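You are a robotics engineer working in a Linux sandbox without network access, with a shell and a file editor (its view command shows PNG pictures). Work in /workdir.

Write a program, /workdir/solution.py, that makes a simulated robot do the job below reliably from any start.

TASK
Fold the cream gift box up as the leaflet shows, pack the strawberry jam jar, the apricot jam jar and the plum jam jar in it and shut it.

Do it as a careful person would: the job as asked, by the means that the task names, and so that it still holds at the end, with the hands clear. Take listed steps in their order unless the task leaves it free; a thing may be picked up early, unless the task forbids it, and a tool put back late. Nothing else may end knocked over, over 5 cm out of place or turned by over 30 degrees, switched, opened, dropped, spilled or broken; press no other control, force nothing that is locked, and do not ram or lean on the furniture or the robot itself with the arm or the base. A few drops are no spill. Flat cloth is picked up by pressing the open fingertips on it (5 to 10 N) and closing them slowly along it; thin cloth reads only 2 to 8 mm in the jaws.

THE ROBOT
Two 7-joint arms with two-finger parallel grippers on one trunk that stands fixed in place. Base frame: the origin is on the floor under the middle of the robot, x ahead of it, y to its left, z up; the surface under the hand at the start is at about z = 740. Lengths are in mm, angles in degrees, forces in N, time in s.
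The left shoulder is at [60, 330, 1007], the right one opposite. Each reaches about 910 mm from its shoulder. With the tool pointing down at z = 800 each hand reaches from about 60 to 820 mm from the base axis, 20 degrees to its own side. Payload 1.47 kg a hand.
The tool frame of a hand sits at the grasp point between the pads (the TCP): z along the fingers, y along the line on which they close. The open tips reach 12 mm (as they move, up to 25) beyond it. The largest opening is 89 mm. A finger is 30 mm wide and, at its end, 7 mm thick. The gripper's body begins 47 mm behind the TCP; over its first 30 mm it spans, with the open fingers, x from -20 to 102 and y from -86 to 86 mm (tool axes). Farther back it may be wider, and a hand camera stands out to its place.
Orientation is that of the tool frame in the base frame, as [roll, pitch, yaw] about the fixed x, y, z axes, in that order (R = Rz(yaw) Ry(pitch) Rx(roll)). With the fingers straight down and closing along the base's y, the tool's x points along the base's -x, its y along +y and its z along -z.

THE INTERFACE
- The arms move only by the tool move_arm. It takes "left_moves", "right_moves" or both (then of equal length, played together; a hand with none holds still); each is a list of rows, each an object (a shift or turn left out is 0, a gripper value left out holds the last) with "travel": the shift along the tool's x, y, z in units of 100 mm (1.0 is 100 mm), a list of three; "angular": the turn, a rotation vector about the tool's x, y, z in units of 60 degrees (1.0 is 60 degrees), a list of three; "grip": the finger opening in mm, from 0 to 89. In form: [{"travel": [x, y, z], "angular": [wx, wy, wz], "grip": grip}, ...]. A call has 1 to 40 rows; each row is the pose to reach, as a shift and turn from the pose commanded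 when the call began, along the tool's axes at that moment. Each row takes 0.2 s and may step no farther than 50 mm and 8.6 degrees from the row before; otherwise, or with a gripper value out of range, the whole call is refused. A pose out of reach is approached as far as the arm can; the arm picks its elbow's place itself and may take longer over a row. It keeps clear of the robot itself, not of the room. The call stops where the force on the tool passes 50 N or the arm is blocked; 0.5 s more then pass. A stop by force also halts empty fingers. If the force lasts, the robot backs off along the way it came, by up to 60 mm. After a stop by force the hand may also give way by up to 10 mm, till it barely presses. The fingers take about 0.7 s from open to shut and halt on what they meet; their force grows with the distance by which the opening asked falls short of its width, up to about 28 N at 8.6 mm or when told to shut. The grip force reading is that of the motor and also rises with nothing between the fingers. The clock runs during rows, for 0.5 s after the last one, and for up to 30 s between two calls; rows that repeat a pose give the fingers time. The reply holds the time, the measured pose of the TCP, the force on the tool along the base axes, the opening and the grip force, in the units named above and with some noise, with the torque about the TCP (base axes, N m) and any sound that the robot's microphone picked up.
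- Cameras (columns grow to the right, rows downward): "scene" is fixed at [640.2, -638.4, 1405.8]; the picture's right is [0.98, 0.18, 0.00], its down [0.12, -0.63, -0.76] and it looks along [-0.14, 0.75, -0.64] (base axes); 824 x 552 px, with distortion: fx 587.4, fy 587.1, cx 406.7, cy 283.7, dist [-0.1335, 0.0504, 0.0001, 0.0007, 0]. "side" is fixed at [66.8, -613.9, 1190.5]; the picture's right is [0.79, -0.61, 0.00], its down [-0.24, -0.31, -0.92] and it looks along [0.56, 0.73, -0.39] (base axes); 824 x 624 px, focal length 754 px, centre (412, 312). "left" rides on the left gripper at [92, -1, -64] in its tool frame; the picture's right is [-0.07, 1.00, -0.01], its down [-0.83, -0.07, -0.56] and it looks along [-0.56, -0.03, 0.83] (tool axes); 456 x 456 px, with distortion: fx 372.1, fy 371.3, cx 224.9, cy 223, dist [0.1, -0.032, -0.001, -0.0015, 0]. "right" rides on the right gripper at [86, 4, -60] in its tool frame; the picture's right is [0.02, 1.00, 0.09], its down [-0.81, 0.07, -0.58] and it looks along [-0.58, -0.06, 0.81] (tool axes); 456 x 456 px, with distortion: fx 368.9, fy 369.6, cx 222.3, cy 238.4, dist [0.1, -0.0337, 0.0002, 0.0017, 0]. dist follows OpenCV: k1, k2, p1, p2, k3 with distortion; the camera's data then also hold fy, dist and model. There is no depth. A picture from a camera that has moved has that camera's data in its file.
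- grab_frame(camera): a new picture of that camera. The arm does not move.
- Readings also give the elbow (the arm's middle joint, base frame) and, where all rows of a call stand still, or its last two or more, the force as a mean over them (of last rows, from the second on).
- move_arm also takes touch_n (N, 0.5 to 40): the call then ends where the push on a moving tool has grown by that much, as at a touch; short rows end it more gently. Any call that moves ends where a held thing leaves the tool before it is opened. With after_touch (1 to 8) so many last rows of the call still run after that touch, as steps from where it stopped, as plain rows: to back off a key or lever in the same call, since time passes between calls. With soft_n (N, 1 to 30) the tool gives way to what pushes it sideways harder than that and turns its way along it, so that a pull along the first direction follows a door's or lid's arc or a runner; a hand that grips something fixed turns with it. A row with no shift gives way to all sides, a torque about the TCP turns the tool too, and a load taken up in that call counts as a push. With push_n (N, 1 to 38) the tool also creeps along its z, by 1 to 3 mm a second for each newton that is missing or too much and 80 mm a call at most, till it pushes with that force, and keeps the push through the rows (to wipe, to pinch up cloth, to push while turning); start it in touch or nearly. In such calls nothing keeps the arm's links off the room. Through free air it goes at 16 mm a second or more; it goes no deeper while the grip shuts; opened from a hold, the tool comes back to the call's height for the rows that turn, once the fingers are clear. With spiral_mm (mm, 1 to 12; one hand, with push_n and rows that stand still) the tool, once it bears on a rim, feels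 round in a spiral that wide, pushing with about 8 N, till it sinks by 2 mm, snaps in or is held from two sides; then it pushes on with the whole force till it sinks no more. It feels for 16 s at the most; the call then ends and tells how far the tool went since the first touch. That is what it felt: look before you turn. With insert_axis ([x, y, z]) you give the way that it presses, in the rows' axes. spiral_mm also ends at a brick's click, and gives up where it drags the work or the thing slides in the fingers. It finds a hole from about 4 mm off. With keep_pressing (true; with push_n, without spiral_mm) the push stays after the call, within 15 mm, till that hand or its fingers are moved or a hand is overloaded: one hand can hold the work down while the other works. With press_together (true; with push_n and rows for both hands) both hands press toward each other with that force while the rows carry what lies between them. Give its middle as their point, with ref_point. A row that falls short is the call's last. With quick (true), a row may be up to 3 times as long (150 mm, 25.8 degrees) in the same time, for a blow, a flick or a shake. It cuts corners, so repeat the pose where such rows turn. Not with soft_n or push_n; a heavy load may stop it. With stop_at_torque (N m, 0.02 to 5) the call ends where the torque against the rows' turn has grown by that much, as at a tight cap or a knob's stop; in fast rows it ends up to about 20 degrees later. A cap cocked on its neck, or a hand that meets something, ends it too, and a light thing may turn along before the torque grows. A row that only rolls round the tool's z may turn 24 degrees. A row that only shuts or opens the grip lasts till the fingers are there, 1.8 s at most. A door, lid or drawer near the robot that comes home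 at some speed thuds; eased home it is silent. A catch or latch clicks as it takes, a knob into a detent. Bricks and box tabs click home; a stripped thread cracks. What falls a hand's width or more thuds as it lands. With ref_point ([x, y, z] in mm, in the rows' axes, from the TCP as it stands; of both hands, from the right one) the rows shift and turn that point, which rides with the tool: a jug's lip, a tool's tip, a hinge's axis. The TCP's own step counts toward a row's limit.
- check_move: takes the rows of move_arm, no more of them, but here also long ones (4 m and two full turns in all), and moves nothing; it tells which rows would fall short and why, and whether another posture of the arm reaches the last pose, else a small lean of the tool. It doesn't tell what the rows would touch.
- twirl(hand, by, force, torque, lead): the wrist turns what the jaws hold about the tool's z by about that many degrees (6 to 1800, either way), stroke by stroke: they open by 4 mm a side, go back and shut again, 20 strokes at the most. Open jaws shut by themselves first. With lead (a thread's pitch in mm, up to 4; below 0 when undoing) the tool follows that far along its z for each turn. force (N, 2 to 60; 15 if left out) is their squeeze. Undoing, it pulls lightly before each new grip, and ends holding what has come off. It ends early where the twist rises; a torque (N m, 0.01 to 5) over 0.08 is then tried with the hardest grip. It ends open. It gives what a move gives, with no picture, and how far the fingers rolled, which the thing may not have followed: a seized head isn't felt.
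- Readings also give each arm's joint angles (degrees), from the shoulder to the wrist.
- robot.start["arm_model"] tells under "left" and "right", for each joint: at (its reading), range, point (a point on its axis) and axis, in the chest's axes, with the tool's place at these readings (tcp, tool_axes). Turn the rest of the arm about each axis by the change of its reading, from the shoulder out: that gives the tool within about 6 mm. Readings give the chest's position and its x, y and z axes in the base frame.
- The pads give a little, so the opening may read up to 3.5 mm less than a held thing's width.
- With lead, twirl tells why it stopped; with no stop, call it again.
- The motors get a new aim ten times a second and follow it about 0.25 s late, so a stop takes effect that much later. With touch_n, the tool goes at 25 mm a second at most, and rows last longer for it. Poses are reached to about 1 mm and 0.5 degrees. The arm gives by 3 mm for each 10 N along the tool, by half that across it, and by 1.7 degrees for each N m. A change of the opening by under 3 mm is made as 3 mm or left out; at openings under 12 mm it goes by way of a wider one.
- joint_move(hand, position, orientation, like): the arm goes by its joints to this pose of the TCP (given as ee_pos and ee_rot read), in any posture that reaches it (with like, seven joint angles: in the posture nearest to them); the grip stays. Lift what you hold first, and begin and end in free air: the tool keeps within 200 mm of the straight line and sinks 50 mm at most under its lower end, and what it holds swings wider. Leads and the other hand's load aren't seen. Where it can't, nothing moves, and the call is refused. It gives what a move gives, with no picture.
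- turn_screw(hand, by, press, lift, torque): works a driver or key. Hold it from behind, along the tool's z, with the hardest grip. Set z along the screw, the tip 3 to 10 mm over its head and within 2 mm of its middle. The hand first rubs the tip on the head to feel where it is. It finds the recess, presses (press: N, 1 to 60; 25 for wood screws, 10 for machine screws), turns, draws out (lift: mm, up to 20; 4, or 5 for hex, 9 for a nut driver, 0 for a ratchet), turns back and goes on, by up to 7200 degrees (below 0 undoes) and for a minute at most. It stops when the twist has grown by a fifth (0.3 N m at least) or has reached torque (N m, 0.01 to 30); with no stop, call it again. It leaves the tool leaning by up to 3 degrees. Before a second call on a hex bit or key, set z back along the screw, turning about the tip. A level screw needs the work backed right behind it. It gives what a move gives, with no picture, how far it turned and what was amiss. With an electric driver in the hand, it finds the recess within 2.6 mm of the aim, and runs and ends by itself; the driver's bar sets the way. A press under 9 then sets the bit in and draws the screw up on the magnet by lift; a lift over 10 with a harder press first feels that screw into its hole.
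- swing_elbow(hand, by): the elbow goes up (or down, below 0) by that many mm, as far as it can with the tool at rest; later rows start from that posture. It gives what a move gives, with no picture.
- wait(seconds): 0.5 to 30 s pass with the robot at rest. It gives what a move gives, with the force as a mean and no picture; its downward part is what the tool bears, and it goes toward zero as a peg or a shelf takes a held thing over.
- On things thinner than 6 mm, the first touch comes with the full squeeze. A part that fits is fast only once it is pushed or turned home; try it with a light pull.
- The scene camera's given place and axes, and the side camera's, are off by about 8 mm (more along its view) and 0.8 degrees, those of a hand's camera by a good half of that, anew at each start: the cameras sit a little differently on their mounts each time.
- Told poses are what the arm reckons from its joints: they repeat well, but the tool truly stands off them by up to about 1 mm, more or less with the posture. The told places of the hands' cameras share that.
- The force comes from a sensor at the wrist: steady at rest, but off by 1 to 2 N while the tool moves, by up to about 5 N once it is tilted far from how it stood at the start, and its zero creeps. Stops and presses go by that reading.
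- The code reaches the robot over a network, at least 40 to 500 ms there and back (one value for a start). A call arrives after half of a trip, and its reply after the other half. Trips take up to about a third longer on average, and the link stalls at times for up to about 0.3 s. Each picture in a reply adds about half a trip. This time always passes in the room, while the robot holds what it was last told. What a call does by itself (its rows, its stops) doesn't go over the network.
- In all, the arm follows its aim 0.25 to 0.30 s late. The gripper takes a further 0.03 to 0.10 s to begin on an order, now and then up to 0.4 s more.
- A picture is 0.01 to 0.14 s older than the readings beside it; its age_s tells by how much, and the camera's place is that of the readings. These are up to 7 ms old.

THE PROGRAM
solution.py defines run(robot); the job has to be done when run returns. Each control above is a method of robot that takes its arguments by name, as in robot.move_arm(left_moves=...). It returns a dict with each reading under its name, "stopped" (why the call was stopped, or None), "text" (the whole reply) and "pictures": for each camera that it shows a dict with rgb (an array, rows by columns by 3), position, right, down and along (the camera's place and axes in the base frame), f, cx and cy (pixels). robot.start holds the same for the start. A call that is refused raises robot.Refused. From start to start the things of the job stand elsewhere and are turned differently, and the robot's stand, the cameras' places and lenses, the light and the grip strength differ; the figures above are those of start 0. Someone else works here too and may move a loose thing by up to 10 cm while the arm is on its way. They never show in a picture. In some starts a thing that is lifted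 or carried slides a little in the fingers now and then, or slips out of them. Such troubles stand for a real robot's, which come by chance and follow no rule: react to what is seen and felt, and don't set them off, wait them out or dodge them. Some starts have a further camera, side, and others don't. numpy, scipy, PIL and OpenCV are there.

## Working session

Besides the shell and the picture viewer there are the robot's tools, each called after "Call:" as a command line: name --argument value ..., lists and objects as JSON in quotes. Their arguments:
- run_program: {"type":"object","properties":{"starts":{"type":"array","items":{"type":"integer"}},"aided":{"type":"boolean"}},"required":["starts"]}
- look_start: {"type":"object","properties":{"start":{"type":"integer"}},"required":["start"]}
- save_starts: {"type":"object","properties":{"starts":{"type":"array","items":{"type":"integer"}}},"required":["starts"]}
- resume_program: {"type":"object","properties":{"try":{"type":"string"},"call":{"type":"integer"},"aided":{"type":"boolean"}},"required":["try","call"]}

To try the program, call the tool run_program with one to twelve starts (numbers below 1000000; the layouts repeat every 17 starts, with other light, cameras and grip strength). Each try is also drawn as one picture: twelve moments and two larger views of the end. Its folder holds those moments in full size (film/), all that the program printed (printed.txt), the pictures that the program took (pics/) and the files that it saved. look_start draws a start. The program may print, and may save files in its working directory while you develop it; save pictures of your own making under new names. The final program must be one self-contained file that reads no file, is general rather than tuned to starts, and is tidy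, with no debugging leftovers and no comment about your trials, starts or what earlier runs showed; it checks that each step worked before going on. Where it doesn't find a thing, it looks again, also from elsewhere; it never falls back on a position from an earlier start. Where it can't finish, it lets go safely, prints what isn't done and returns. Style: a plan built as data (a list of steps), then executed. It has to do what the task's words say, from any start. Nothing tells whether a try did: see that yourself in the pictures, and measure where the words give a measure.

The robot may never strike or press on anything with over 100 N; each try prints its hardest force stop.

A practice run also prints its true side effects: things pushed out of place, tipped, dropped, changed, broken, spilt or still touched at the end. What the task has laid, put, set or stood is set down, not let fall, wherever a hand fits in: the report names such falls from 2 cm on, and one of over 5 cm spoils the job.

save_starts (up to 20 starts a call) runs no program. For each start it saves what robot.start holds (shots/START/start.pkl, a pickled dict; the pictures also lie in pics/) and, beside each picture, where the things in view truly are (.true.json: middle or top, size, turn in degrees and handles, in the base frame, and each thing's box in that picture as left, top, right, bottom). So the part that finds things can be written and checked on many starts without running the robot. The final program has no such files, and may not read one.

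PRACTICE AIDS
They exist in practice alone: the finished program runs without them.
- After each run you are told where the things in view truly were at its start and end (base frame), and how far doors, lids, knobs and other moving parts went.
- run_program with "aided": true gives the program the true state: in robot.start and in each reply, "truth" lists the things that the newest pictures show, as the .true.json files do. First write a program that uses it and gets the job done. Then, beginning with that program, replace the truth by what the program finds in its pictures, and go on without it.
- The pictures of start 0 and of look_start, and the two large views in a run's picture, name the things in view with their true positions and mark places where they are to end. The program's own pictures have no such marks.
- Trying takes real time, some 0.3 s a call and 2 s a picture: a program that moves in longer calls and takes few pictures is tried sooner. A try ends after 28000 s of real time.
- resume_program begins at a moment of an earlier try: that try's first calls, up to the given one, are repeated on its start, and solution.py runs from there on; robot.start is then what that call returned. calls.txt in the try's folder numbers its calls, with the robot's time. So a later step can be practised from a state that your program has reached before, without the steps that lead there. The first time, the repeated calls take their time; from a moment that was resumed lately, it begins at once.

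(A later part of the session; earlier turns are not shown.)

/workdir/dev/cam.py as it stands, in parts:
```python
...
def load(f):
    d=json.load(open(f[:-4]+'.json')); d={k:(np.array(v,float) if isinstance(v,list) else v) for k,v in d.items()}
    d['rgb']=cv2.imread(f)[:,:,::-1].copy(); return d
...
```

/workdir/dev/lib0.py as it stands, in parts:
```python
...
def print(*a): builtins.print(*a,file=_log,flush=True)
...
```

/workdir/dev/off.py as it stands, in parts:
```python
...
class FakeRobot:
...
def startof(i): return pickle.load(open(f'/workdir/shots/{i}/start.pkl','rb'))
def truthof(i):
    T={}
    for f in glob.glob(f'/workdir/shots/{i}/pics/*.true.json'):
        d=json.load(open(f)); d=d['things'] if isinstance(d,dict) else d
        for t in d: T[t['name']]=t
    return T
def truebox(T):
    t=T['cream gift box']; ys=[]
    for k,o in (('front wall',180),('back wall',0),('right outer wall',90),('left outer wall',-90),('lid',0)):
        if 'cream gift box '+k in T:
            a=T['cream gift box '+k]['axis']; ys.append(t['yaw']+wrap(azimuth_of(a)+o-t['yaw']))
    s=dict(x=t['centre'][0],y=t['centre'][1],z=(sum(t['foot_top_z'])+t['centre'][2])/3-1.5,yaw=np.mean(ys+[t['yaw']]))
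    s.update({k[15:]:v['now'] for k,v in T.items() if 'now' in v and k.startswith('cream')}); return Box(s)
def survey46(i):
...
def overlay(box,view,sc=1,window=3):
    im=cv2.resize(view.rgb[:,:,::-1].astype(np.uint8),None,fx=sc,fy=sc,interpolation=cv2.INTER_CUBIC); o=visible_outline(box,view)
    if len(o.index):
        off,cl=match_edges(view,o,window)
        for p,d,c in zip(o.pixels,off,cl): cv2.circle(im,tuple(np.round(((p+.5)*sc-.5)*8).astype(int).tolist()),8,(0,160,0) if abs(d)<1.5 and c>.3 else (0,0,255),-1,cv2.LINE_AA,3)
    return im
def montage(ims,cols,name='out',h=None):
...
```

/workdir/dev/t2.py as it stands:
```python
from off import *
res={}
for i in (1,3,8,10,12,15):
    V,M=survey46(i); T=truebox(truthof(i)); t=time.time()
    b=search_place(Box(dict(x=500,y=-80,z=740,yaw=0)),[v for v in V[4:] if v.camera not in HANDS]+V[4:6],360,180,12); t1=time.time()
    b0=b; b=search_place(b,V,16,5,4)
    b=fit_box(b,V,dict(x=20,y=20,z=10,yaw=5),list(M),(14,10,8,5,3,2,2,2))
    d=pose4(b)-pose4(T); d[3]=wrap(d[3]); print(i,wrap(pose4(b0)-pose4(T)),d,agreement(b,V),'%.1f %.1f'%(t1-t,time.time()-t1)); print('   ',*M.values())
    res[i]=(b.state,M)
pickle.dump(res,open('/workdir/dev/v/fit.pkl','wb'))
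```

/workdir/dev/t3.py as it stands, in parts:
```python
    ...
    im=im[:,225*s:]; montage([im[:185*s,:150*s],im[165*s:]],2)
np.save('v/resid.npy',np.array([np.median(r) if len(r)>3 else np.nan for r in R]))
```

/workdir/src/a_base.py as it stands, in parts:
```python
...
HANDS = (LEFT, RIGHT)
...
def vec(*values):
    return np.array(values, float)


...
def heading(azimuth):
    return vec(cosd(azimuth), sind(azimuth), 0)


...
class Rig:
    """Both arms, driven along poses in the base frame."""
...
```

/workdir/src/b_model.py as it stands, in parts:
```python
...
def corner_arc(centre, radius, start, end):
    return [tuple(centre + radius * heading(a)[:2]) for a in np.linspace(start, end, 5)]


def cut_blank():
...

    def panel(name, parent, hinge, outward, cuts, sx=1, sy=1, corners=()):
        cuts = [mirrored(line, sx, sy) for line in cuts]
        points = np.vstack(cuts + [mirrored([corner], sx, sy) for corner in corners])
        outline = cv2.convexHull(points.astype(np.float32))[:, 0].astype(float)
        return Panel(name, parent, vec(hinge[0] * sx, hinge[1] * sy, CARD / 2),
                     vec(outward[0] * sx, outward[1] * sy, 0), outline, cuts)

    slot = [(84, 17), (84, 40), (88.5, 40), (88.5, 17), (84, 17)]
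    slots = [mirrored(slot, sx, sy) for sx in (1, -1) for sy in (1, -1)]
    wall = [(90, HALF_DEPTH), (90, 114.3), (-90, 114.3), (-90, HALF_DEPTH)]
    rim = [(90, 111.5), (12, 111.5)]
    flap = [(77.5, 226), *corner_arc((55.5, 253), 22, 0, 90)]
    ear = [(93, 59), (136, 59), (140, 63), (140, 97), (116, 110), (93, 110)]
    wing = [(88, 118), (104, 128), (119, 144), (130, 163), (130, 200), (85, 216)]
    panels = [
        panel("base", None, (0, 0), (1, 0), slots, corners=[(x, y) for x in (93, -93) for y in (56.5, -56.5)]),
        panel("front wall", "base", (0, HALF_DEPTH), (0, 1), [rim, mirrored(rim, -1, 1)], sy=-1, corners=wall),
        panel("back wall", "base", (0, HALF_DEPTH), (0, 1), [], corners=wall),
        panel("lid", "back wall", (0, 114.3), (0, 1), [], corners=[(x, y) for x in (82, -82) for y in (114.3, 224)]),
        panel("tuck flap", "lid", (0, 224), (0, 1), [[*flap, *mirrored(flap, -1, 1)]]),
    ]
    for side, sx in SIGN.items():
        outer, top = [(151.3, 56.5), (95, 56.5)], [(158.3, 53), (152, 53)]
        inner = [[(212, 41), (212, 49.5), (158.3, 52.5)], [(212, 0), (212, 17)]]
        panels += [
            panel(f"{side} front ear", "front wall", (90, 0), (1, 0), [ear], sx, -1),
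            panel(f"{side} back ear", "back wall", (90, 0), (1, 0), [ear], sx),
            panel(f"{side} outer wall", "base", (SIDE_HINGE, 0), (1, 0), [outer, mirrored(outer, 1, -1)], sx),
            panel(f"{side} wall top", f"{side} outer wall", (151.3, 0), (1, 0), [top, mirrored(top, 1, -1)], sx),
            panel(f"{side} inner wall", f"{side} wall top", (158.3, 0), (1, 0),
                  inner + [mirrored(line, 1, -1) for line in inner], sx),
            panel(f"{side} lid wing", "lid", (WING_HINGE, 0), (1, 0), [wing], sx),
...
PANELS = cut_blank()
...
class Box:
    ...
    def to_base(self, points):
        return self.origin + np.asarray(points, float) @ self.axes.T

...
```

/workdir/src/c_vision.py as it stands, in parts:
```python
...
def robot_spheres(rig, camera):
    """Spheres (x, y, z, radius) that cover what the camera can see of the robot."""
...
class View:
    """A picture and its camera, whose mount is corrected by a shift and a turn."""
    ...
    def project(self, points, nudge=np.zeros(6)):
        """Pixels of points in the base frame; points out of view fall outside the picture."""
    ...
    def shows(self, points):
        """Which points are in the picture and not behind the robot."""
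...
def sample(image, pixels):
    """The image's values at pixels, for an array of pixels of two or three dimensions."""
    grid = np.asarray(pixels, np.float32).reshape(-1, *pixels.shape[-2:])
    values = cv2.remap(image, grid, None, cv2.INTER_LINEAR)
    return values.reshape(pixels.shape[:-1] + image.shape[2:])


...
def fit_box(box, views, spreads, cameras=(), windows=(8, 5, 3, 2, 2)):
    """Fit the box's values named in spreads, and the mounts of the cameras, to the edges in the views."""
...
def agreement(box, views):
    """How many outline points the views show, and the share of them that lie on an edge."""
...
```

View /workdir/dev/v/out.png

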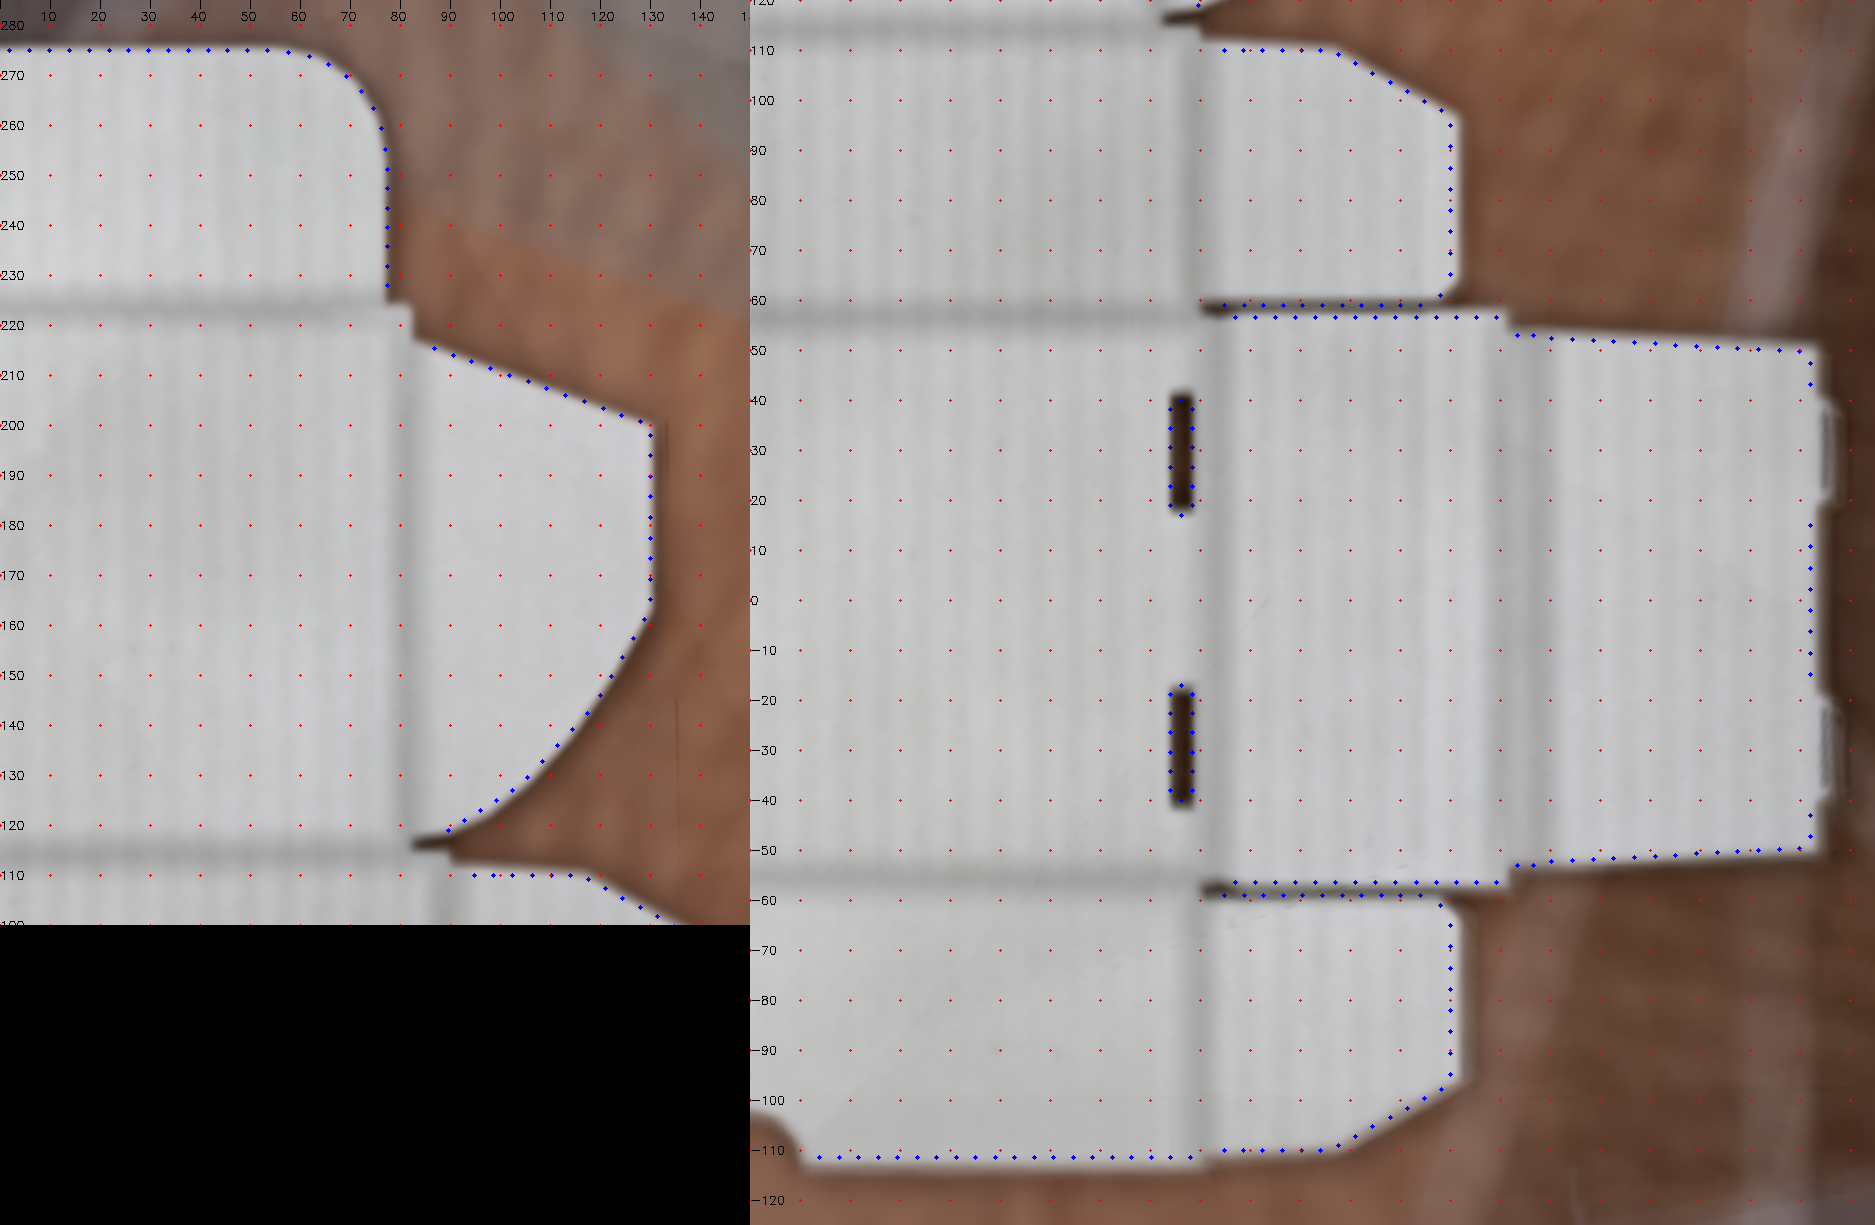

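```bash
cd /workdir && python3 - <<'E'
s=open('src/b_model.py').read()
s=s.replace("slot = [(84, 17), (84, 40), (88.5, 40), (88.5, 17), (84, 17)]","slot = [(84, 18), (84, 41.5), (88.5, 41.5), (88.5, 18), (84, 18)]")
s=s.replace("rim = [(90, 111.5), (12, 111.5)]","rim = [(90, 114.3), (12, 114.3)]")
s=s.replace("flap = [(77.5, 226), *corner_arc((55.5, 253), 22, 0, 90)]","flap = [(77.5, 226), *corner_arc((53.5, 252), 24, 0, 90)]")
s=s.replace("ear = [(93, 59), (136, 59), (140, 63), (140, 97), (116, 110), (93, 110)]","ear = [(93, 59.5), (138, 59.5), (142, 64.5), (142, 96.5), (118, 111.3), (93, 112.5)]")
s=s.replace("wing = [(88, 118), (104, 128), (119, 144), (130, 163), (130, 200), (85, 216)]","wing = [(88, 117.5), (98, 121.5), (110, 131.5), (120, 143.5), (131, 162), (131, 200.5), (85, 216.3)]")
s=s.replace("[(158.3, 53), (152, 53)]","[(158.3, 54.3), (152, 54.6)]")
s=s.replace("inner = [[(212, 41), (212, 49.5), (158.3, 52.5)], [(212, 0), (212, 17)]]","inner = [[(213.7, 42), (213.7, 51.2), (158.3, 54.3)], [(213.7, 0), (213.7, 17)]]")
open('src/b_model.py','w').write(s)
E
cd dev; cat > t4.py <<'E'
from off import *
r=np.load('v/resid.npy'); k=0; D={}
for p in PANELS:
    for line in p.cuts:
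        for a,b in zip(line,line[1:]):
            n=max(1,round(np.linalg.norm(b-a)/4)); key=(p.name.replace('left ','').replace('right ',''),tuple(np.round(np.abs(a+b)/2).astype(int).tolist()),int(np.sign(a[1]+b[1])))
            D.setdefault(key,[]).append(np.nanmedian(r[k:k+n])); k+=n
for k,v in D.items(): print(k,np.array(v),end='; ')
E
python3 t3.py q; python3 t4.py; echo; python3 t2.py
```

```text
1 [ 0.33 -0.41  0.    0.36] (4339, np.float64(0.9510372085071641)) [ 3.41 -1.32 -6.86  0.03  0.13  0.4 ] [ 2.83  1.9   5.31  0.09 -0.12  0.01] [ 7.53  5.49  6.92  0.17 -0.8   0.23] [ 0.16  1.18  7.96 -0.14  0.16 -0.11]
3 [ 0.03 -0.18 -0.   -0.14] (4520, np.float64(0.9845049451335103)) [-2.74  0.43  5.71 -0.06  0.42 -0.3 ] [ 6.22  4.18  2.97 -0.35 -0.2  -0.11] [ 0.8  -0.47  0.56 -0.14  0.03 -0.05] [-1.91 -3.64 -0.42  0.2  -0.03  0.23]
8 [-0.5  -0.25  0.    0.25] (4133, np.float64(0.9767161889382691)) [-5.34  2.6  -2.2   0.12 -0.23 -0.17] [ 0.63  0.56 -1.96 -0.71  0.53  0.31] [ 0.53  1.03 14.14  0.03  0.71  0.05] [-0.95  5.23  7.96  0.27  0.17 -0.33]
12 [-0.09 -0.22  0.   -0.15] (4037, np.float64(0.9714360801586498)) [-2.21 -3.16 -2.45 -0.04  1.06 -0.05] [ 0.45 -0.83  4.89 -0.34  0.15  0.27] [ 4.38  1.28  6.37  0.9   0.13 -0.41] [-1.1   1.53  8.37 -0.13 -0.36  0.52]
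('base', (84, 30), 1) [0.35 0.42]; ('base', (86, 42), 1) [-0.14 -0.14]; ('base', (88, 30), 1) [-0.57 -0.39]; ('base', (86, 18), 1) [-0.21 -0.23]; ('base', (86, 18), -1) [-0.25 -0.38]; ('base', (88, 30), -1) [-0.66 -0.4 ]; ('base', (86, 42), -1) [-0.24 -0.03]; ('base', (84, 30), -1) [0.38 0.34]; ('front wall', (51, 114), -1) [0.26 0.16]; ('tuck flap', (78, 239), 1) [-0.05 -0.02]; ('tuck flap', (77, 257), 1) [0.3  0.34]; ('tuck flap', (73, 265), 1) [0.77 0.85]; ('tuck flap', (67, 272), 1) [0.75 0.87]; ('tuck flap', (58, 275), 1) [0.36 0.44]; ('tuck flap', (0, 276), 1) [0.09]; ('front ear', (116, 60), -1) [-0.93 -1.13]; ('front ear', (140, 62), -1) [0.14 0.2 ]; ('front ear', (142, 80), -1) [0.31 0.38]; ('front ear', (130, 104), -1) [-0.29 -0.23]; ('front ear', (106, 112), -1) [-0.45 -0.33]; ('back ear', (106, 112), 1) [-0.42 -0.46]; ('back ear', (130, 104), 1) [-0.25 -0.31]; ('back ear', (142, 80), 1) [0.31 0.31]; ('back ear', (140, 62), 1) [0.21 0.13]; ('back ear', (116, 60), 1) [-0.84 -0.87]; ('outer wall', (123, 56), 1) [0.95 0.85]; ('outer wall', (123, 56), -1) [0.76 0.96]; ('wall top', (155, 54), 1) [-0.86 -0.74]; ('wall top', (155, 54), -1) [-0.92 -0.62]; ('inner wall', (186, 53), 1) [-0.36 -0.44]; ('inner wall', (214, 47), 1) [0.42 0.59]; ('inner wall', (214, 8), 1) [0.34 0.53]; ('inner wall', (214, 47), -1) [0.32 0.58]; ('inner wall', (186, 53), -1) [-0.52 -0.34]; ('inner wall', (214, 8), -1) [0.26 0.54]; ('lid wing', (108, 208), 1) [0.3  0.24]; ('lid wing', (131, 181), 1) [ 0.05 -0.12]; ('lid wing', (126, 153), 1) [-0.7  -0.64]; ('lid wing', (115, 138), 1) [-0.69 -0.69]; ('lid wing', (104, 126), 1) [-0.55 -0.47]; ('lid wing', (93, 120), 1) [-0.65 -0.54]; 
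1 [ 2.   -1.    4.83  2.18] [ 0.94 -0.78  0.66  0.18] (4333, np.float64(0.9542828092785831)) 4.3 1.2
    [ 3.64 -0.58 -8.79  0.09  0.11  0.41] [ 3.35  2.58  4.8   0.11 -0.22  0.19] [ 6.21  5.09  6.36  0.18 -0.67  0.33] [-2.9   0.6   7.68 -0.14  0.26 -0.03]
3 [ 0.    5.   -6.83 -0.77] [ 0.06 -0.31 -1.34 -0.14] (4529, np.float64(0.9834317510710994)) 4.0 1.2
    [-2.76 -0.    6.66 -0.04  0.41 -0.3 ] [ 6.09  3.62  4.22 -0.34 -0.19 -0.1 ] [ 0.79  0.39  1.53 -0.14  0.03 -0.05] [-1.8  -2.32 -0.25  0.2  -0.03  0.23]
8 [-9.   -5.   -0.17 -0.16] [-0.94 -0.3  -0.05  0.31] (4130, np.float64(0.9764601021899053)) 4.1 1.2
    [-5.59  3.23 -2.93  0.21 -0.21 -0.1 ] [ 0.4   0.27 -1.8  -0.73  0.57  0.24] [ 0.73  1.11 14.13  0.03  0.67  0.01] [-0.2   5.37  7.78  0.27  0.12 -0.36]
10 [-2.   -9.    1.83 -0.2 ] [-1.44  0.16  6.4   0.16] (3378, np.float64(0.8135999962493445)) 3.9 1.1
    [ 0.21  5.3  -6.05 -0.11  0.3   0.18] [ 2.42  5.55  0.33 -0.4   0.25  0.29] [ 0.04 36.43 32.28  2.15 -0.09  1.44] [-1.95 -5.14  7.11  0.15 -0.19 -0.06]
12 [-2.   -2.    0.83  1.65] [-0.16 -0.34  2.75 -0.14] (3982, np.float64(0.9730628989244395)) 3.9 1.2
    [-2.53 -1.4  -5.09 -0.01  1.07 -0.03] [ 0.25  0.77  2.64 -0.33  0.15  0.28] [ 4.43 -0.73  4.8   0.91  0.12 -0.41] [-1.13 -0.95  7.22 -0.13 -0.37  0.52]
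15 [23.   -5.   -7.83  2.88] [-1.82 -0.52  1.97  0.18] (2870, np.float64(0.9352252088520511)) 3.6 1.0
    [ 4.08 -0.69 -1.51 -0.12  0.24 -0.24] [-0.82  0.51  5.87 -0.26 -0.36  0.42] [ -0.21   0.37 -13.53  -0.07  -0.33   0.85] [ 2.89 -1.63  0.09 -0.2   0.34 -0.08]
```

```bash
cd /workdir && python3 - <<'E'
s=open('src/b_model.py').read()
s=s.replace("slot = [(84, 18), (84, 41.5), (88.5, 41.5), (88.5, 18), (84, 18)]","slot = [(84.2, 17.8), (84.2, 41.6), (88.8, 41.6), (88.8, 17.8), (84.2, 17.8)]")
s=s.replace("corner_arc((53.5, 252), 24, 0, 90)","corner_arc((55.5, 254), 22, 0, 90)")
s=s.replace("ear = [(93, 59.5), (138, 59.5), (142, 64.5), (142, 96.5), (118, 111.3), (93, 112.5)]","ear = [(93, 60.2), (138.5, 60.2), (142.1, 64.5), (142.1, 96.2), (118, 110.9), (93, 112)]")
s=s.replace("wing = [(88, 117.5), (98, 121.5), (110, 131.5), (120, 143.5), (131, 162), (131, 200.5), (85, 216.3)]","wing = [(88, 118), (98, 122), (109.5, 132), (119.4, 144), (130.8, 163), (130.8, 200.8), (85, 216.5)]")
s=s.replace("[(151.3, 56.5), (95, 56.5)], [(158.3, 54.3), (152, 54.6)]","[(151.3, 57.5), (95, 57.5)], [(158.3, 53.8), (152, 53.8)]")
s=s.replace("inner = [[(213.7, 42), (213.7, 51.2), (158.3, 54.3)], [(213.7, 0), (213.7, 17)]]","inner = [[(213.8, 42), (213.8, 50.8), (158.3, 53.8)], [(213.8, 0), (213.8, 17)]]")
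open('src/b_model.py','w').write(s)
E
cd dev; cat >> off.py <<'E'
def startviews(i):
    st=startof(i); rig=Rig(FakeRobot(st),st); M={c:np.zeros(6) for c in st['pictures']}
    return [View(c,p,robot_spheres(rig,c),M[c]) for c,p in st['pictures'].items()],M
E
cat > t5.py <<'E'
from off import *
Z=[]
for i in range(34):
    V,M=startviews(i); T=truebox(truthof(i)); V=[v for v in V if v.camera not in HANDS]
    b=fit_box(T,V,dict(x=.1,y=.1,z=.03,yaw=.3),list(M),(20,14,10,8,5,3,2,2,2))
    ag=[agreement(b,[v]) for v in V]; print(i,[(v.camera,n,round(float(a),2),round(float(v.mount[2]))) for v,(n,a) in zip(V,ag)])
    Z+=[v.mount for v,(n,a) in zip(V,ag) if a>.75 and n>200]
Z=np.array(Z); print(len(Z),Z.mean(0),Z.std(0))
V,M=survey46(10); b=truebox(truthof(10)); montage([overlay(b,v) for v in V if v.camera=='scene'],2)
E
python3 t5.py
```

```text
0 [('scene', 506, 0.98, 3), ('side', 506, 0.99, 2)]
1 [('scene', 506, 0.98, 7), ('side', 505, 0.9, 8)]
2 [('scene', 506, 1.0, -3), ('side', 491, 1.0, 3)]
3 [('scene', 506, 1.0, 1), ('side', 479, 1.0, -1)]
4 [('scene', 448, 1.0, 8), ('side', 481, 0.98, -2)]
5 [('scene', 506, 1.0, -2), ('side', 506, 1.0, 5)]
6 [('scene', 493, 1.0, 10), ('side', 478, 1.0, 7)]
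7 [('scene', 506, 1.0, -13), ('side', 487, 0.92, 5)]
8 [('scene', 481, 1.0, 14), ('side', 506, 0.96, 8)]
9 [('scene', 506, 0.98, 23), ('side', 506, 0.96, 2)]
10 [('scene', 478, 1.0, -6), ('side', 350, 0.99, 9)]
11 [('scene', 506, 0.96, -4), ('side', 478, 0.98, 9)]
12 [('scene', 506, 0.98, 7), ('side', 506, 0.97, 8)]
13 [('scene', 424, 0.98, -1), ('side', 389, 1.0, -4)]
14 [('scene', 502, 1.0, 3), ('side', 474, 0.99, 10)]
15 [('scene', 394, 1.0, -11), ('side', 415, 0.83, 2)]
16 [('scene', 506, 1.0, 13), ('side', 390, 1.0, -7)]
17 [('scene', 439, 0.99, 18), ('side', 506, 0.99, 1)]
18 [('scene', 506, 0.99, -5), ('side', 479, 0.82, 5)]
19 [('scene', 491, 1.0, -19), ('side', 481, 0.92, -6)]
20 [('scene', 502, 1.0, 13), ('side', 477, 0.97, -3)]
21 [('scene', 503, 1.0, -4), ('side', 506, 1.0, -9)]
22 [('scene', 506, 1.0, 31), ('side', 462, 0.99, 4)]
23 [('scene', 466, 1.0, 5), ('side', 502, 1.0, 1)]
24 [('scene', 483, 0.99, 8), ('side', 479, 0.99, 2)]
25 [('scene', 506, 0.99, -6), ('side', 481, 0.9, 5)]
26 [('scene', 506, 0.99, 1), ('side', 445, 0.83, 8)]
27 [('scene', 488, 1.0, 9), ('side', 457, 1.0, 4)]
28 [('scene', 506, 0.96, -1), ('side', 506, 0.99, 7)]
29 [('scene', 506, 0.99, -12), ('side', 506, 0.94, -2)]
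30 [('scene', 498, 0.99, 14), ('side', 234, 1.0, 9)]
31 [('scene', 486, 1.0, 0), ('side', 481, 0.99, 10)]
32 [('scene', 216, 1.0, -5), ('side', 502, 1.0, -1)]
33 [('scene', 453, 1.0, -5), ('side', 506, 1.0, -1)]
68 [ 0.09  1.06  2.76 -0.1   0.05  0.01] [3.52 3.2  8.25 0.36 0.38 0.36]
```

View /workdir/dev/v/out.png

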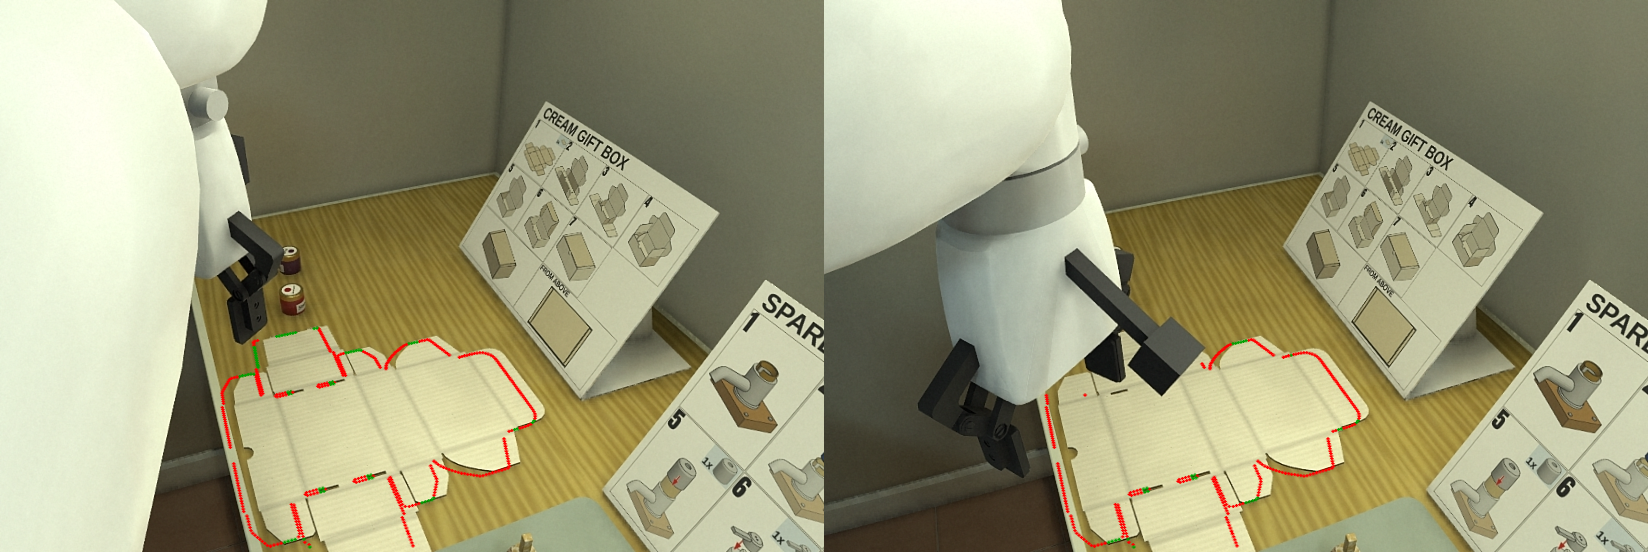

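```bash
cd /workdir/dev && cat > t6.py <<'E'
from off import *
s=0.27; Y,X=np.meshgrid(np.arange(650,-800,-1/s),np.arange(1100,30,-1/s)); ims=[]; CAL={}
px=lambda p:(int((650-p[1])*s),int((1100-p[0])*s))
for i in range(17):
    L=[]
    for k in (i,i+17):
        V,M=startviews(k); TT=truthof(k); T=truebox(TT)
        b=fit_box(T,V,dict(x=.1,y=.1,z=.03,yaw=.3),['scene','side'],(20,14,10,8,5,3,2,2,2))
        P=np.stack([X,Y,X*0+b['z']],-1)
        for v in V:
            im=sample(v.rgb,v.project(P)); c=np.median(sample(v.rgb,v.project(b.to_base(np.random.uniform(-80,80,(50,3))*[1,1,0]))),0)
            if v.camera not in HANDS: im=im/c*200
            im[~v.shows(P)]=np.nan; L.append(im)
    im=np.nan_to_num(np.nanmedian(L,0)).clip(0,255).astype(np.uint8)[:,:,::-1].copy()
    for x in range(100,1100,100): cv2.line(im,px((x,650)),px((x,620)),(255,255,255)); cv2.putText(im,str(x),px((x-10,615)),0,.3,(255,255,0))
    for y in range(-700,700,100): cv2.putText(im,str(y//100),px((40,y+15)),0,.3,(255,255,0))
    for x in range(100,1100,100):
        for y in range(-700,700,100): cv2.circle(im,px((x,y)),1,(255,255,0),-1)
    for y in (330,-330): cv2.circle(im,px((60,y)),int(700*s),(0,255,0)); cv2.circle(im,px((60,y)),4,(0,255,0),-1)
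    for n,t in {**truthof(i),**TT}.items():
        if 'cream' not in n and 'centre' in t and 'size' in t: cv2.circle(im,px(t['centre']),int(max(t['size'][:2])/2*s),(0,0,255) if 'jar' not in n else (255,0,255),1)
    cv2.putText(im,str(i),(40,20),0,.7,(0,255,255),2); ims.append(im)
montage(ims,5)
E
python3 -W ignore t6.py
```

```text
(no output)
```

View /workdir/dev/v/out.png

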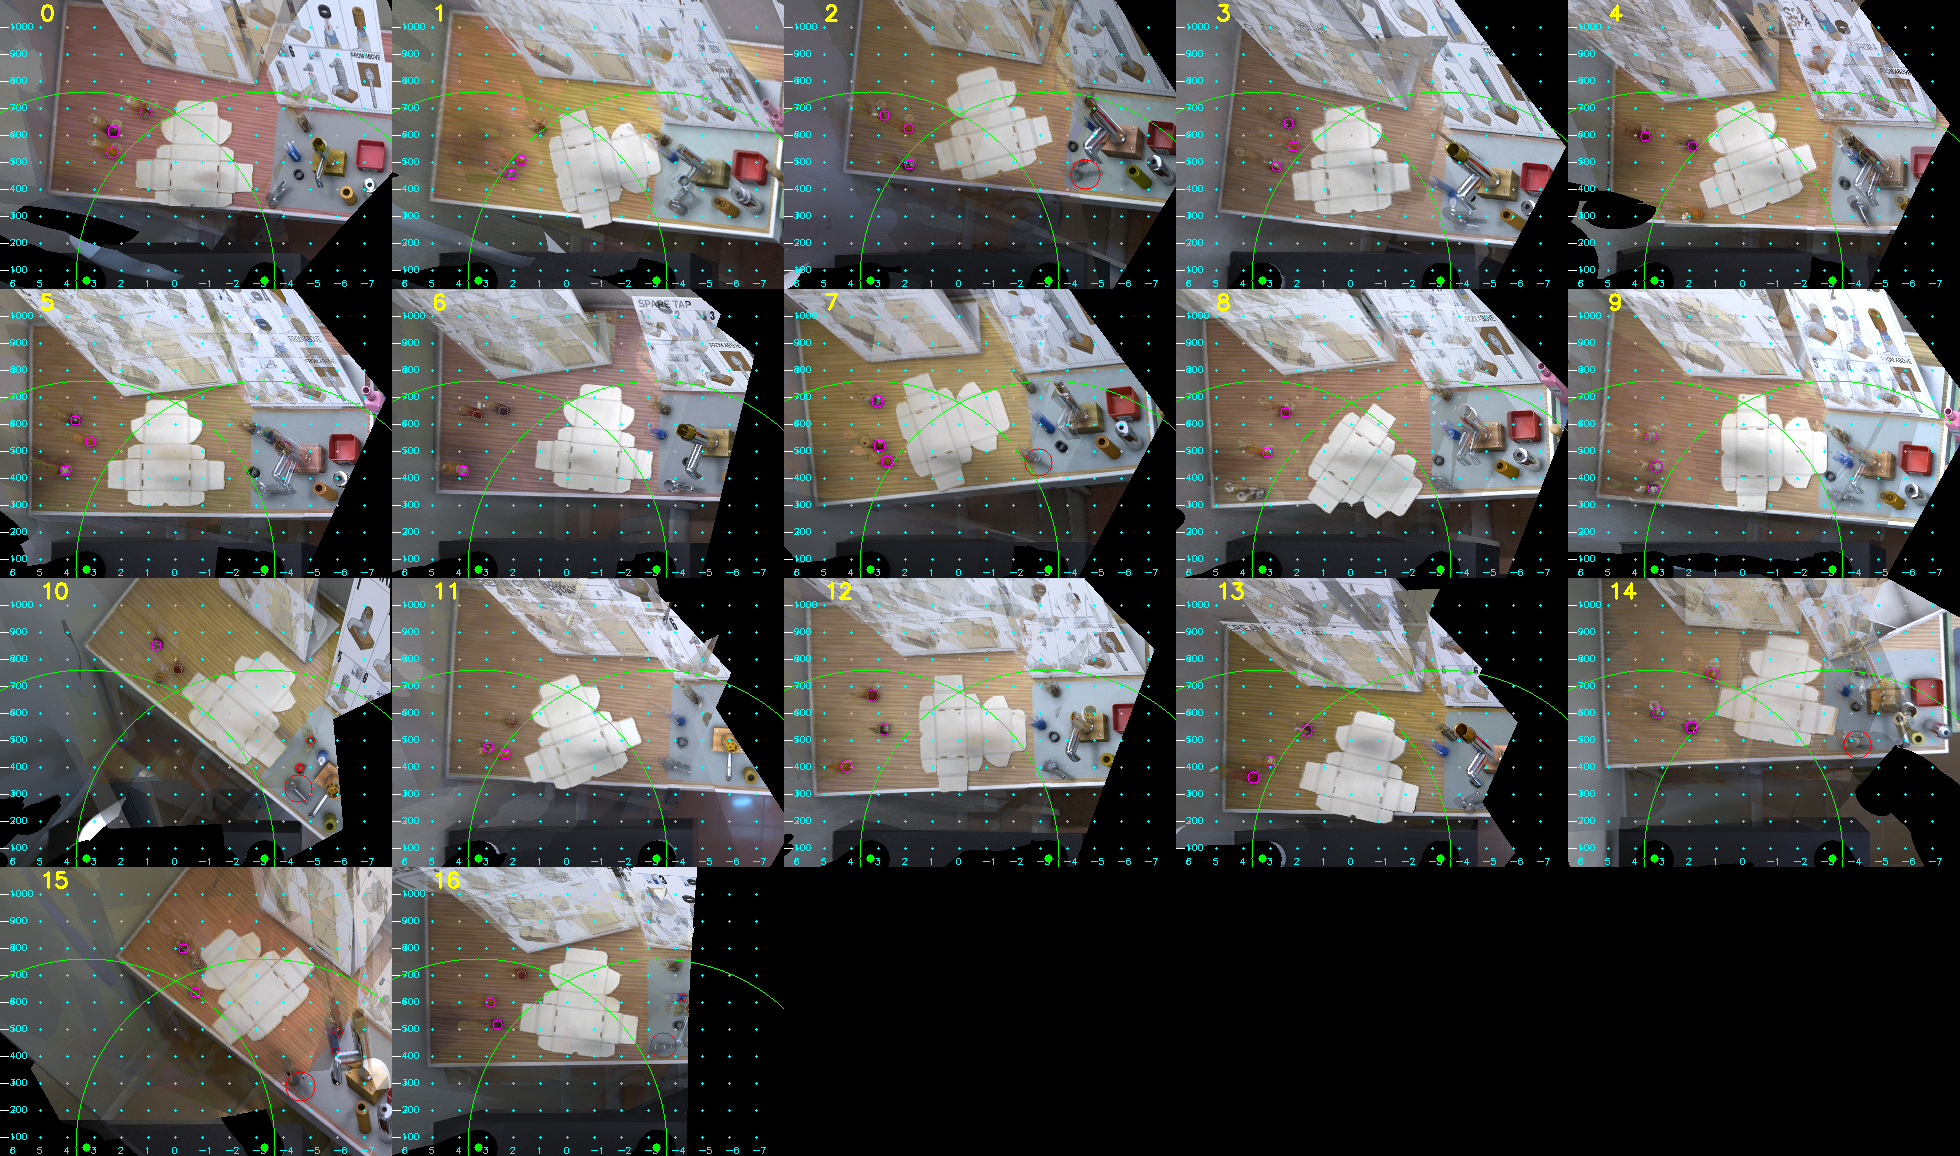

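```bash
cd /workdir/dev && cat > t7.py <<'E'
from off import *
s=2.5; X,Y=np.meshgrid(np.arange(-30,30,1/s),np.arange(30,-30,-1/s)); ims=[]
for i in (1,3,8,12,15):
    V,M=survey46(i); TT=truthof(i); T=truebox(TT)
    b=fit_box(T,V,dict(x=.1,y=.1,z=.03,yaw=.3),list(M),(20,14,10,8,5,3,2,2,2)); row=[]
    for n,t in TT.items():
        if 'jar' in n and 'goal' not in n:
            c=vec(*t['centre'][:2],t['foot_top_z'][1]); k=0
            for v in V[4:]:
                if v.shows(c[None])[0] and k<4:
                    im=sample(v.rgb,v.project(c+np.stack([X,Y,X*0],-1))).astype(np.uint8)[:,:,::-1].copy(); k+=1
                    for a in range(0,360,45): cv2.circle(im,tuple((75+heading(a)[:2]*t['size'][0]/2*s).astype(int).tolist()),1,(255,0,0),-1)
                    row.append(im)
    ims+=(row+[row[0]*0]*10)[:10]
montage(ims,10)
E
python3 -W ignore t7.py
```

```text
(no output)
```

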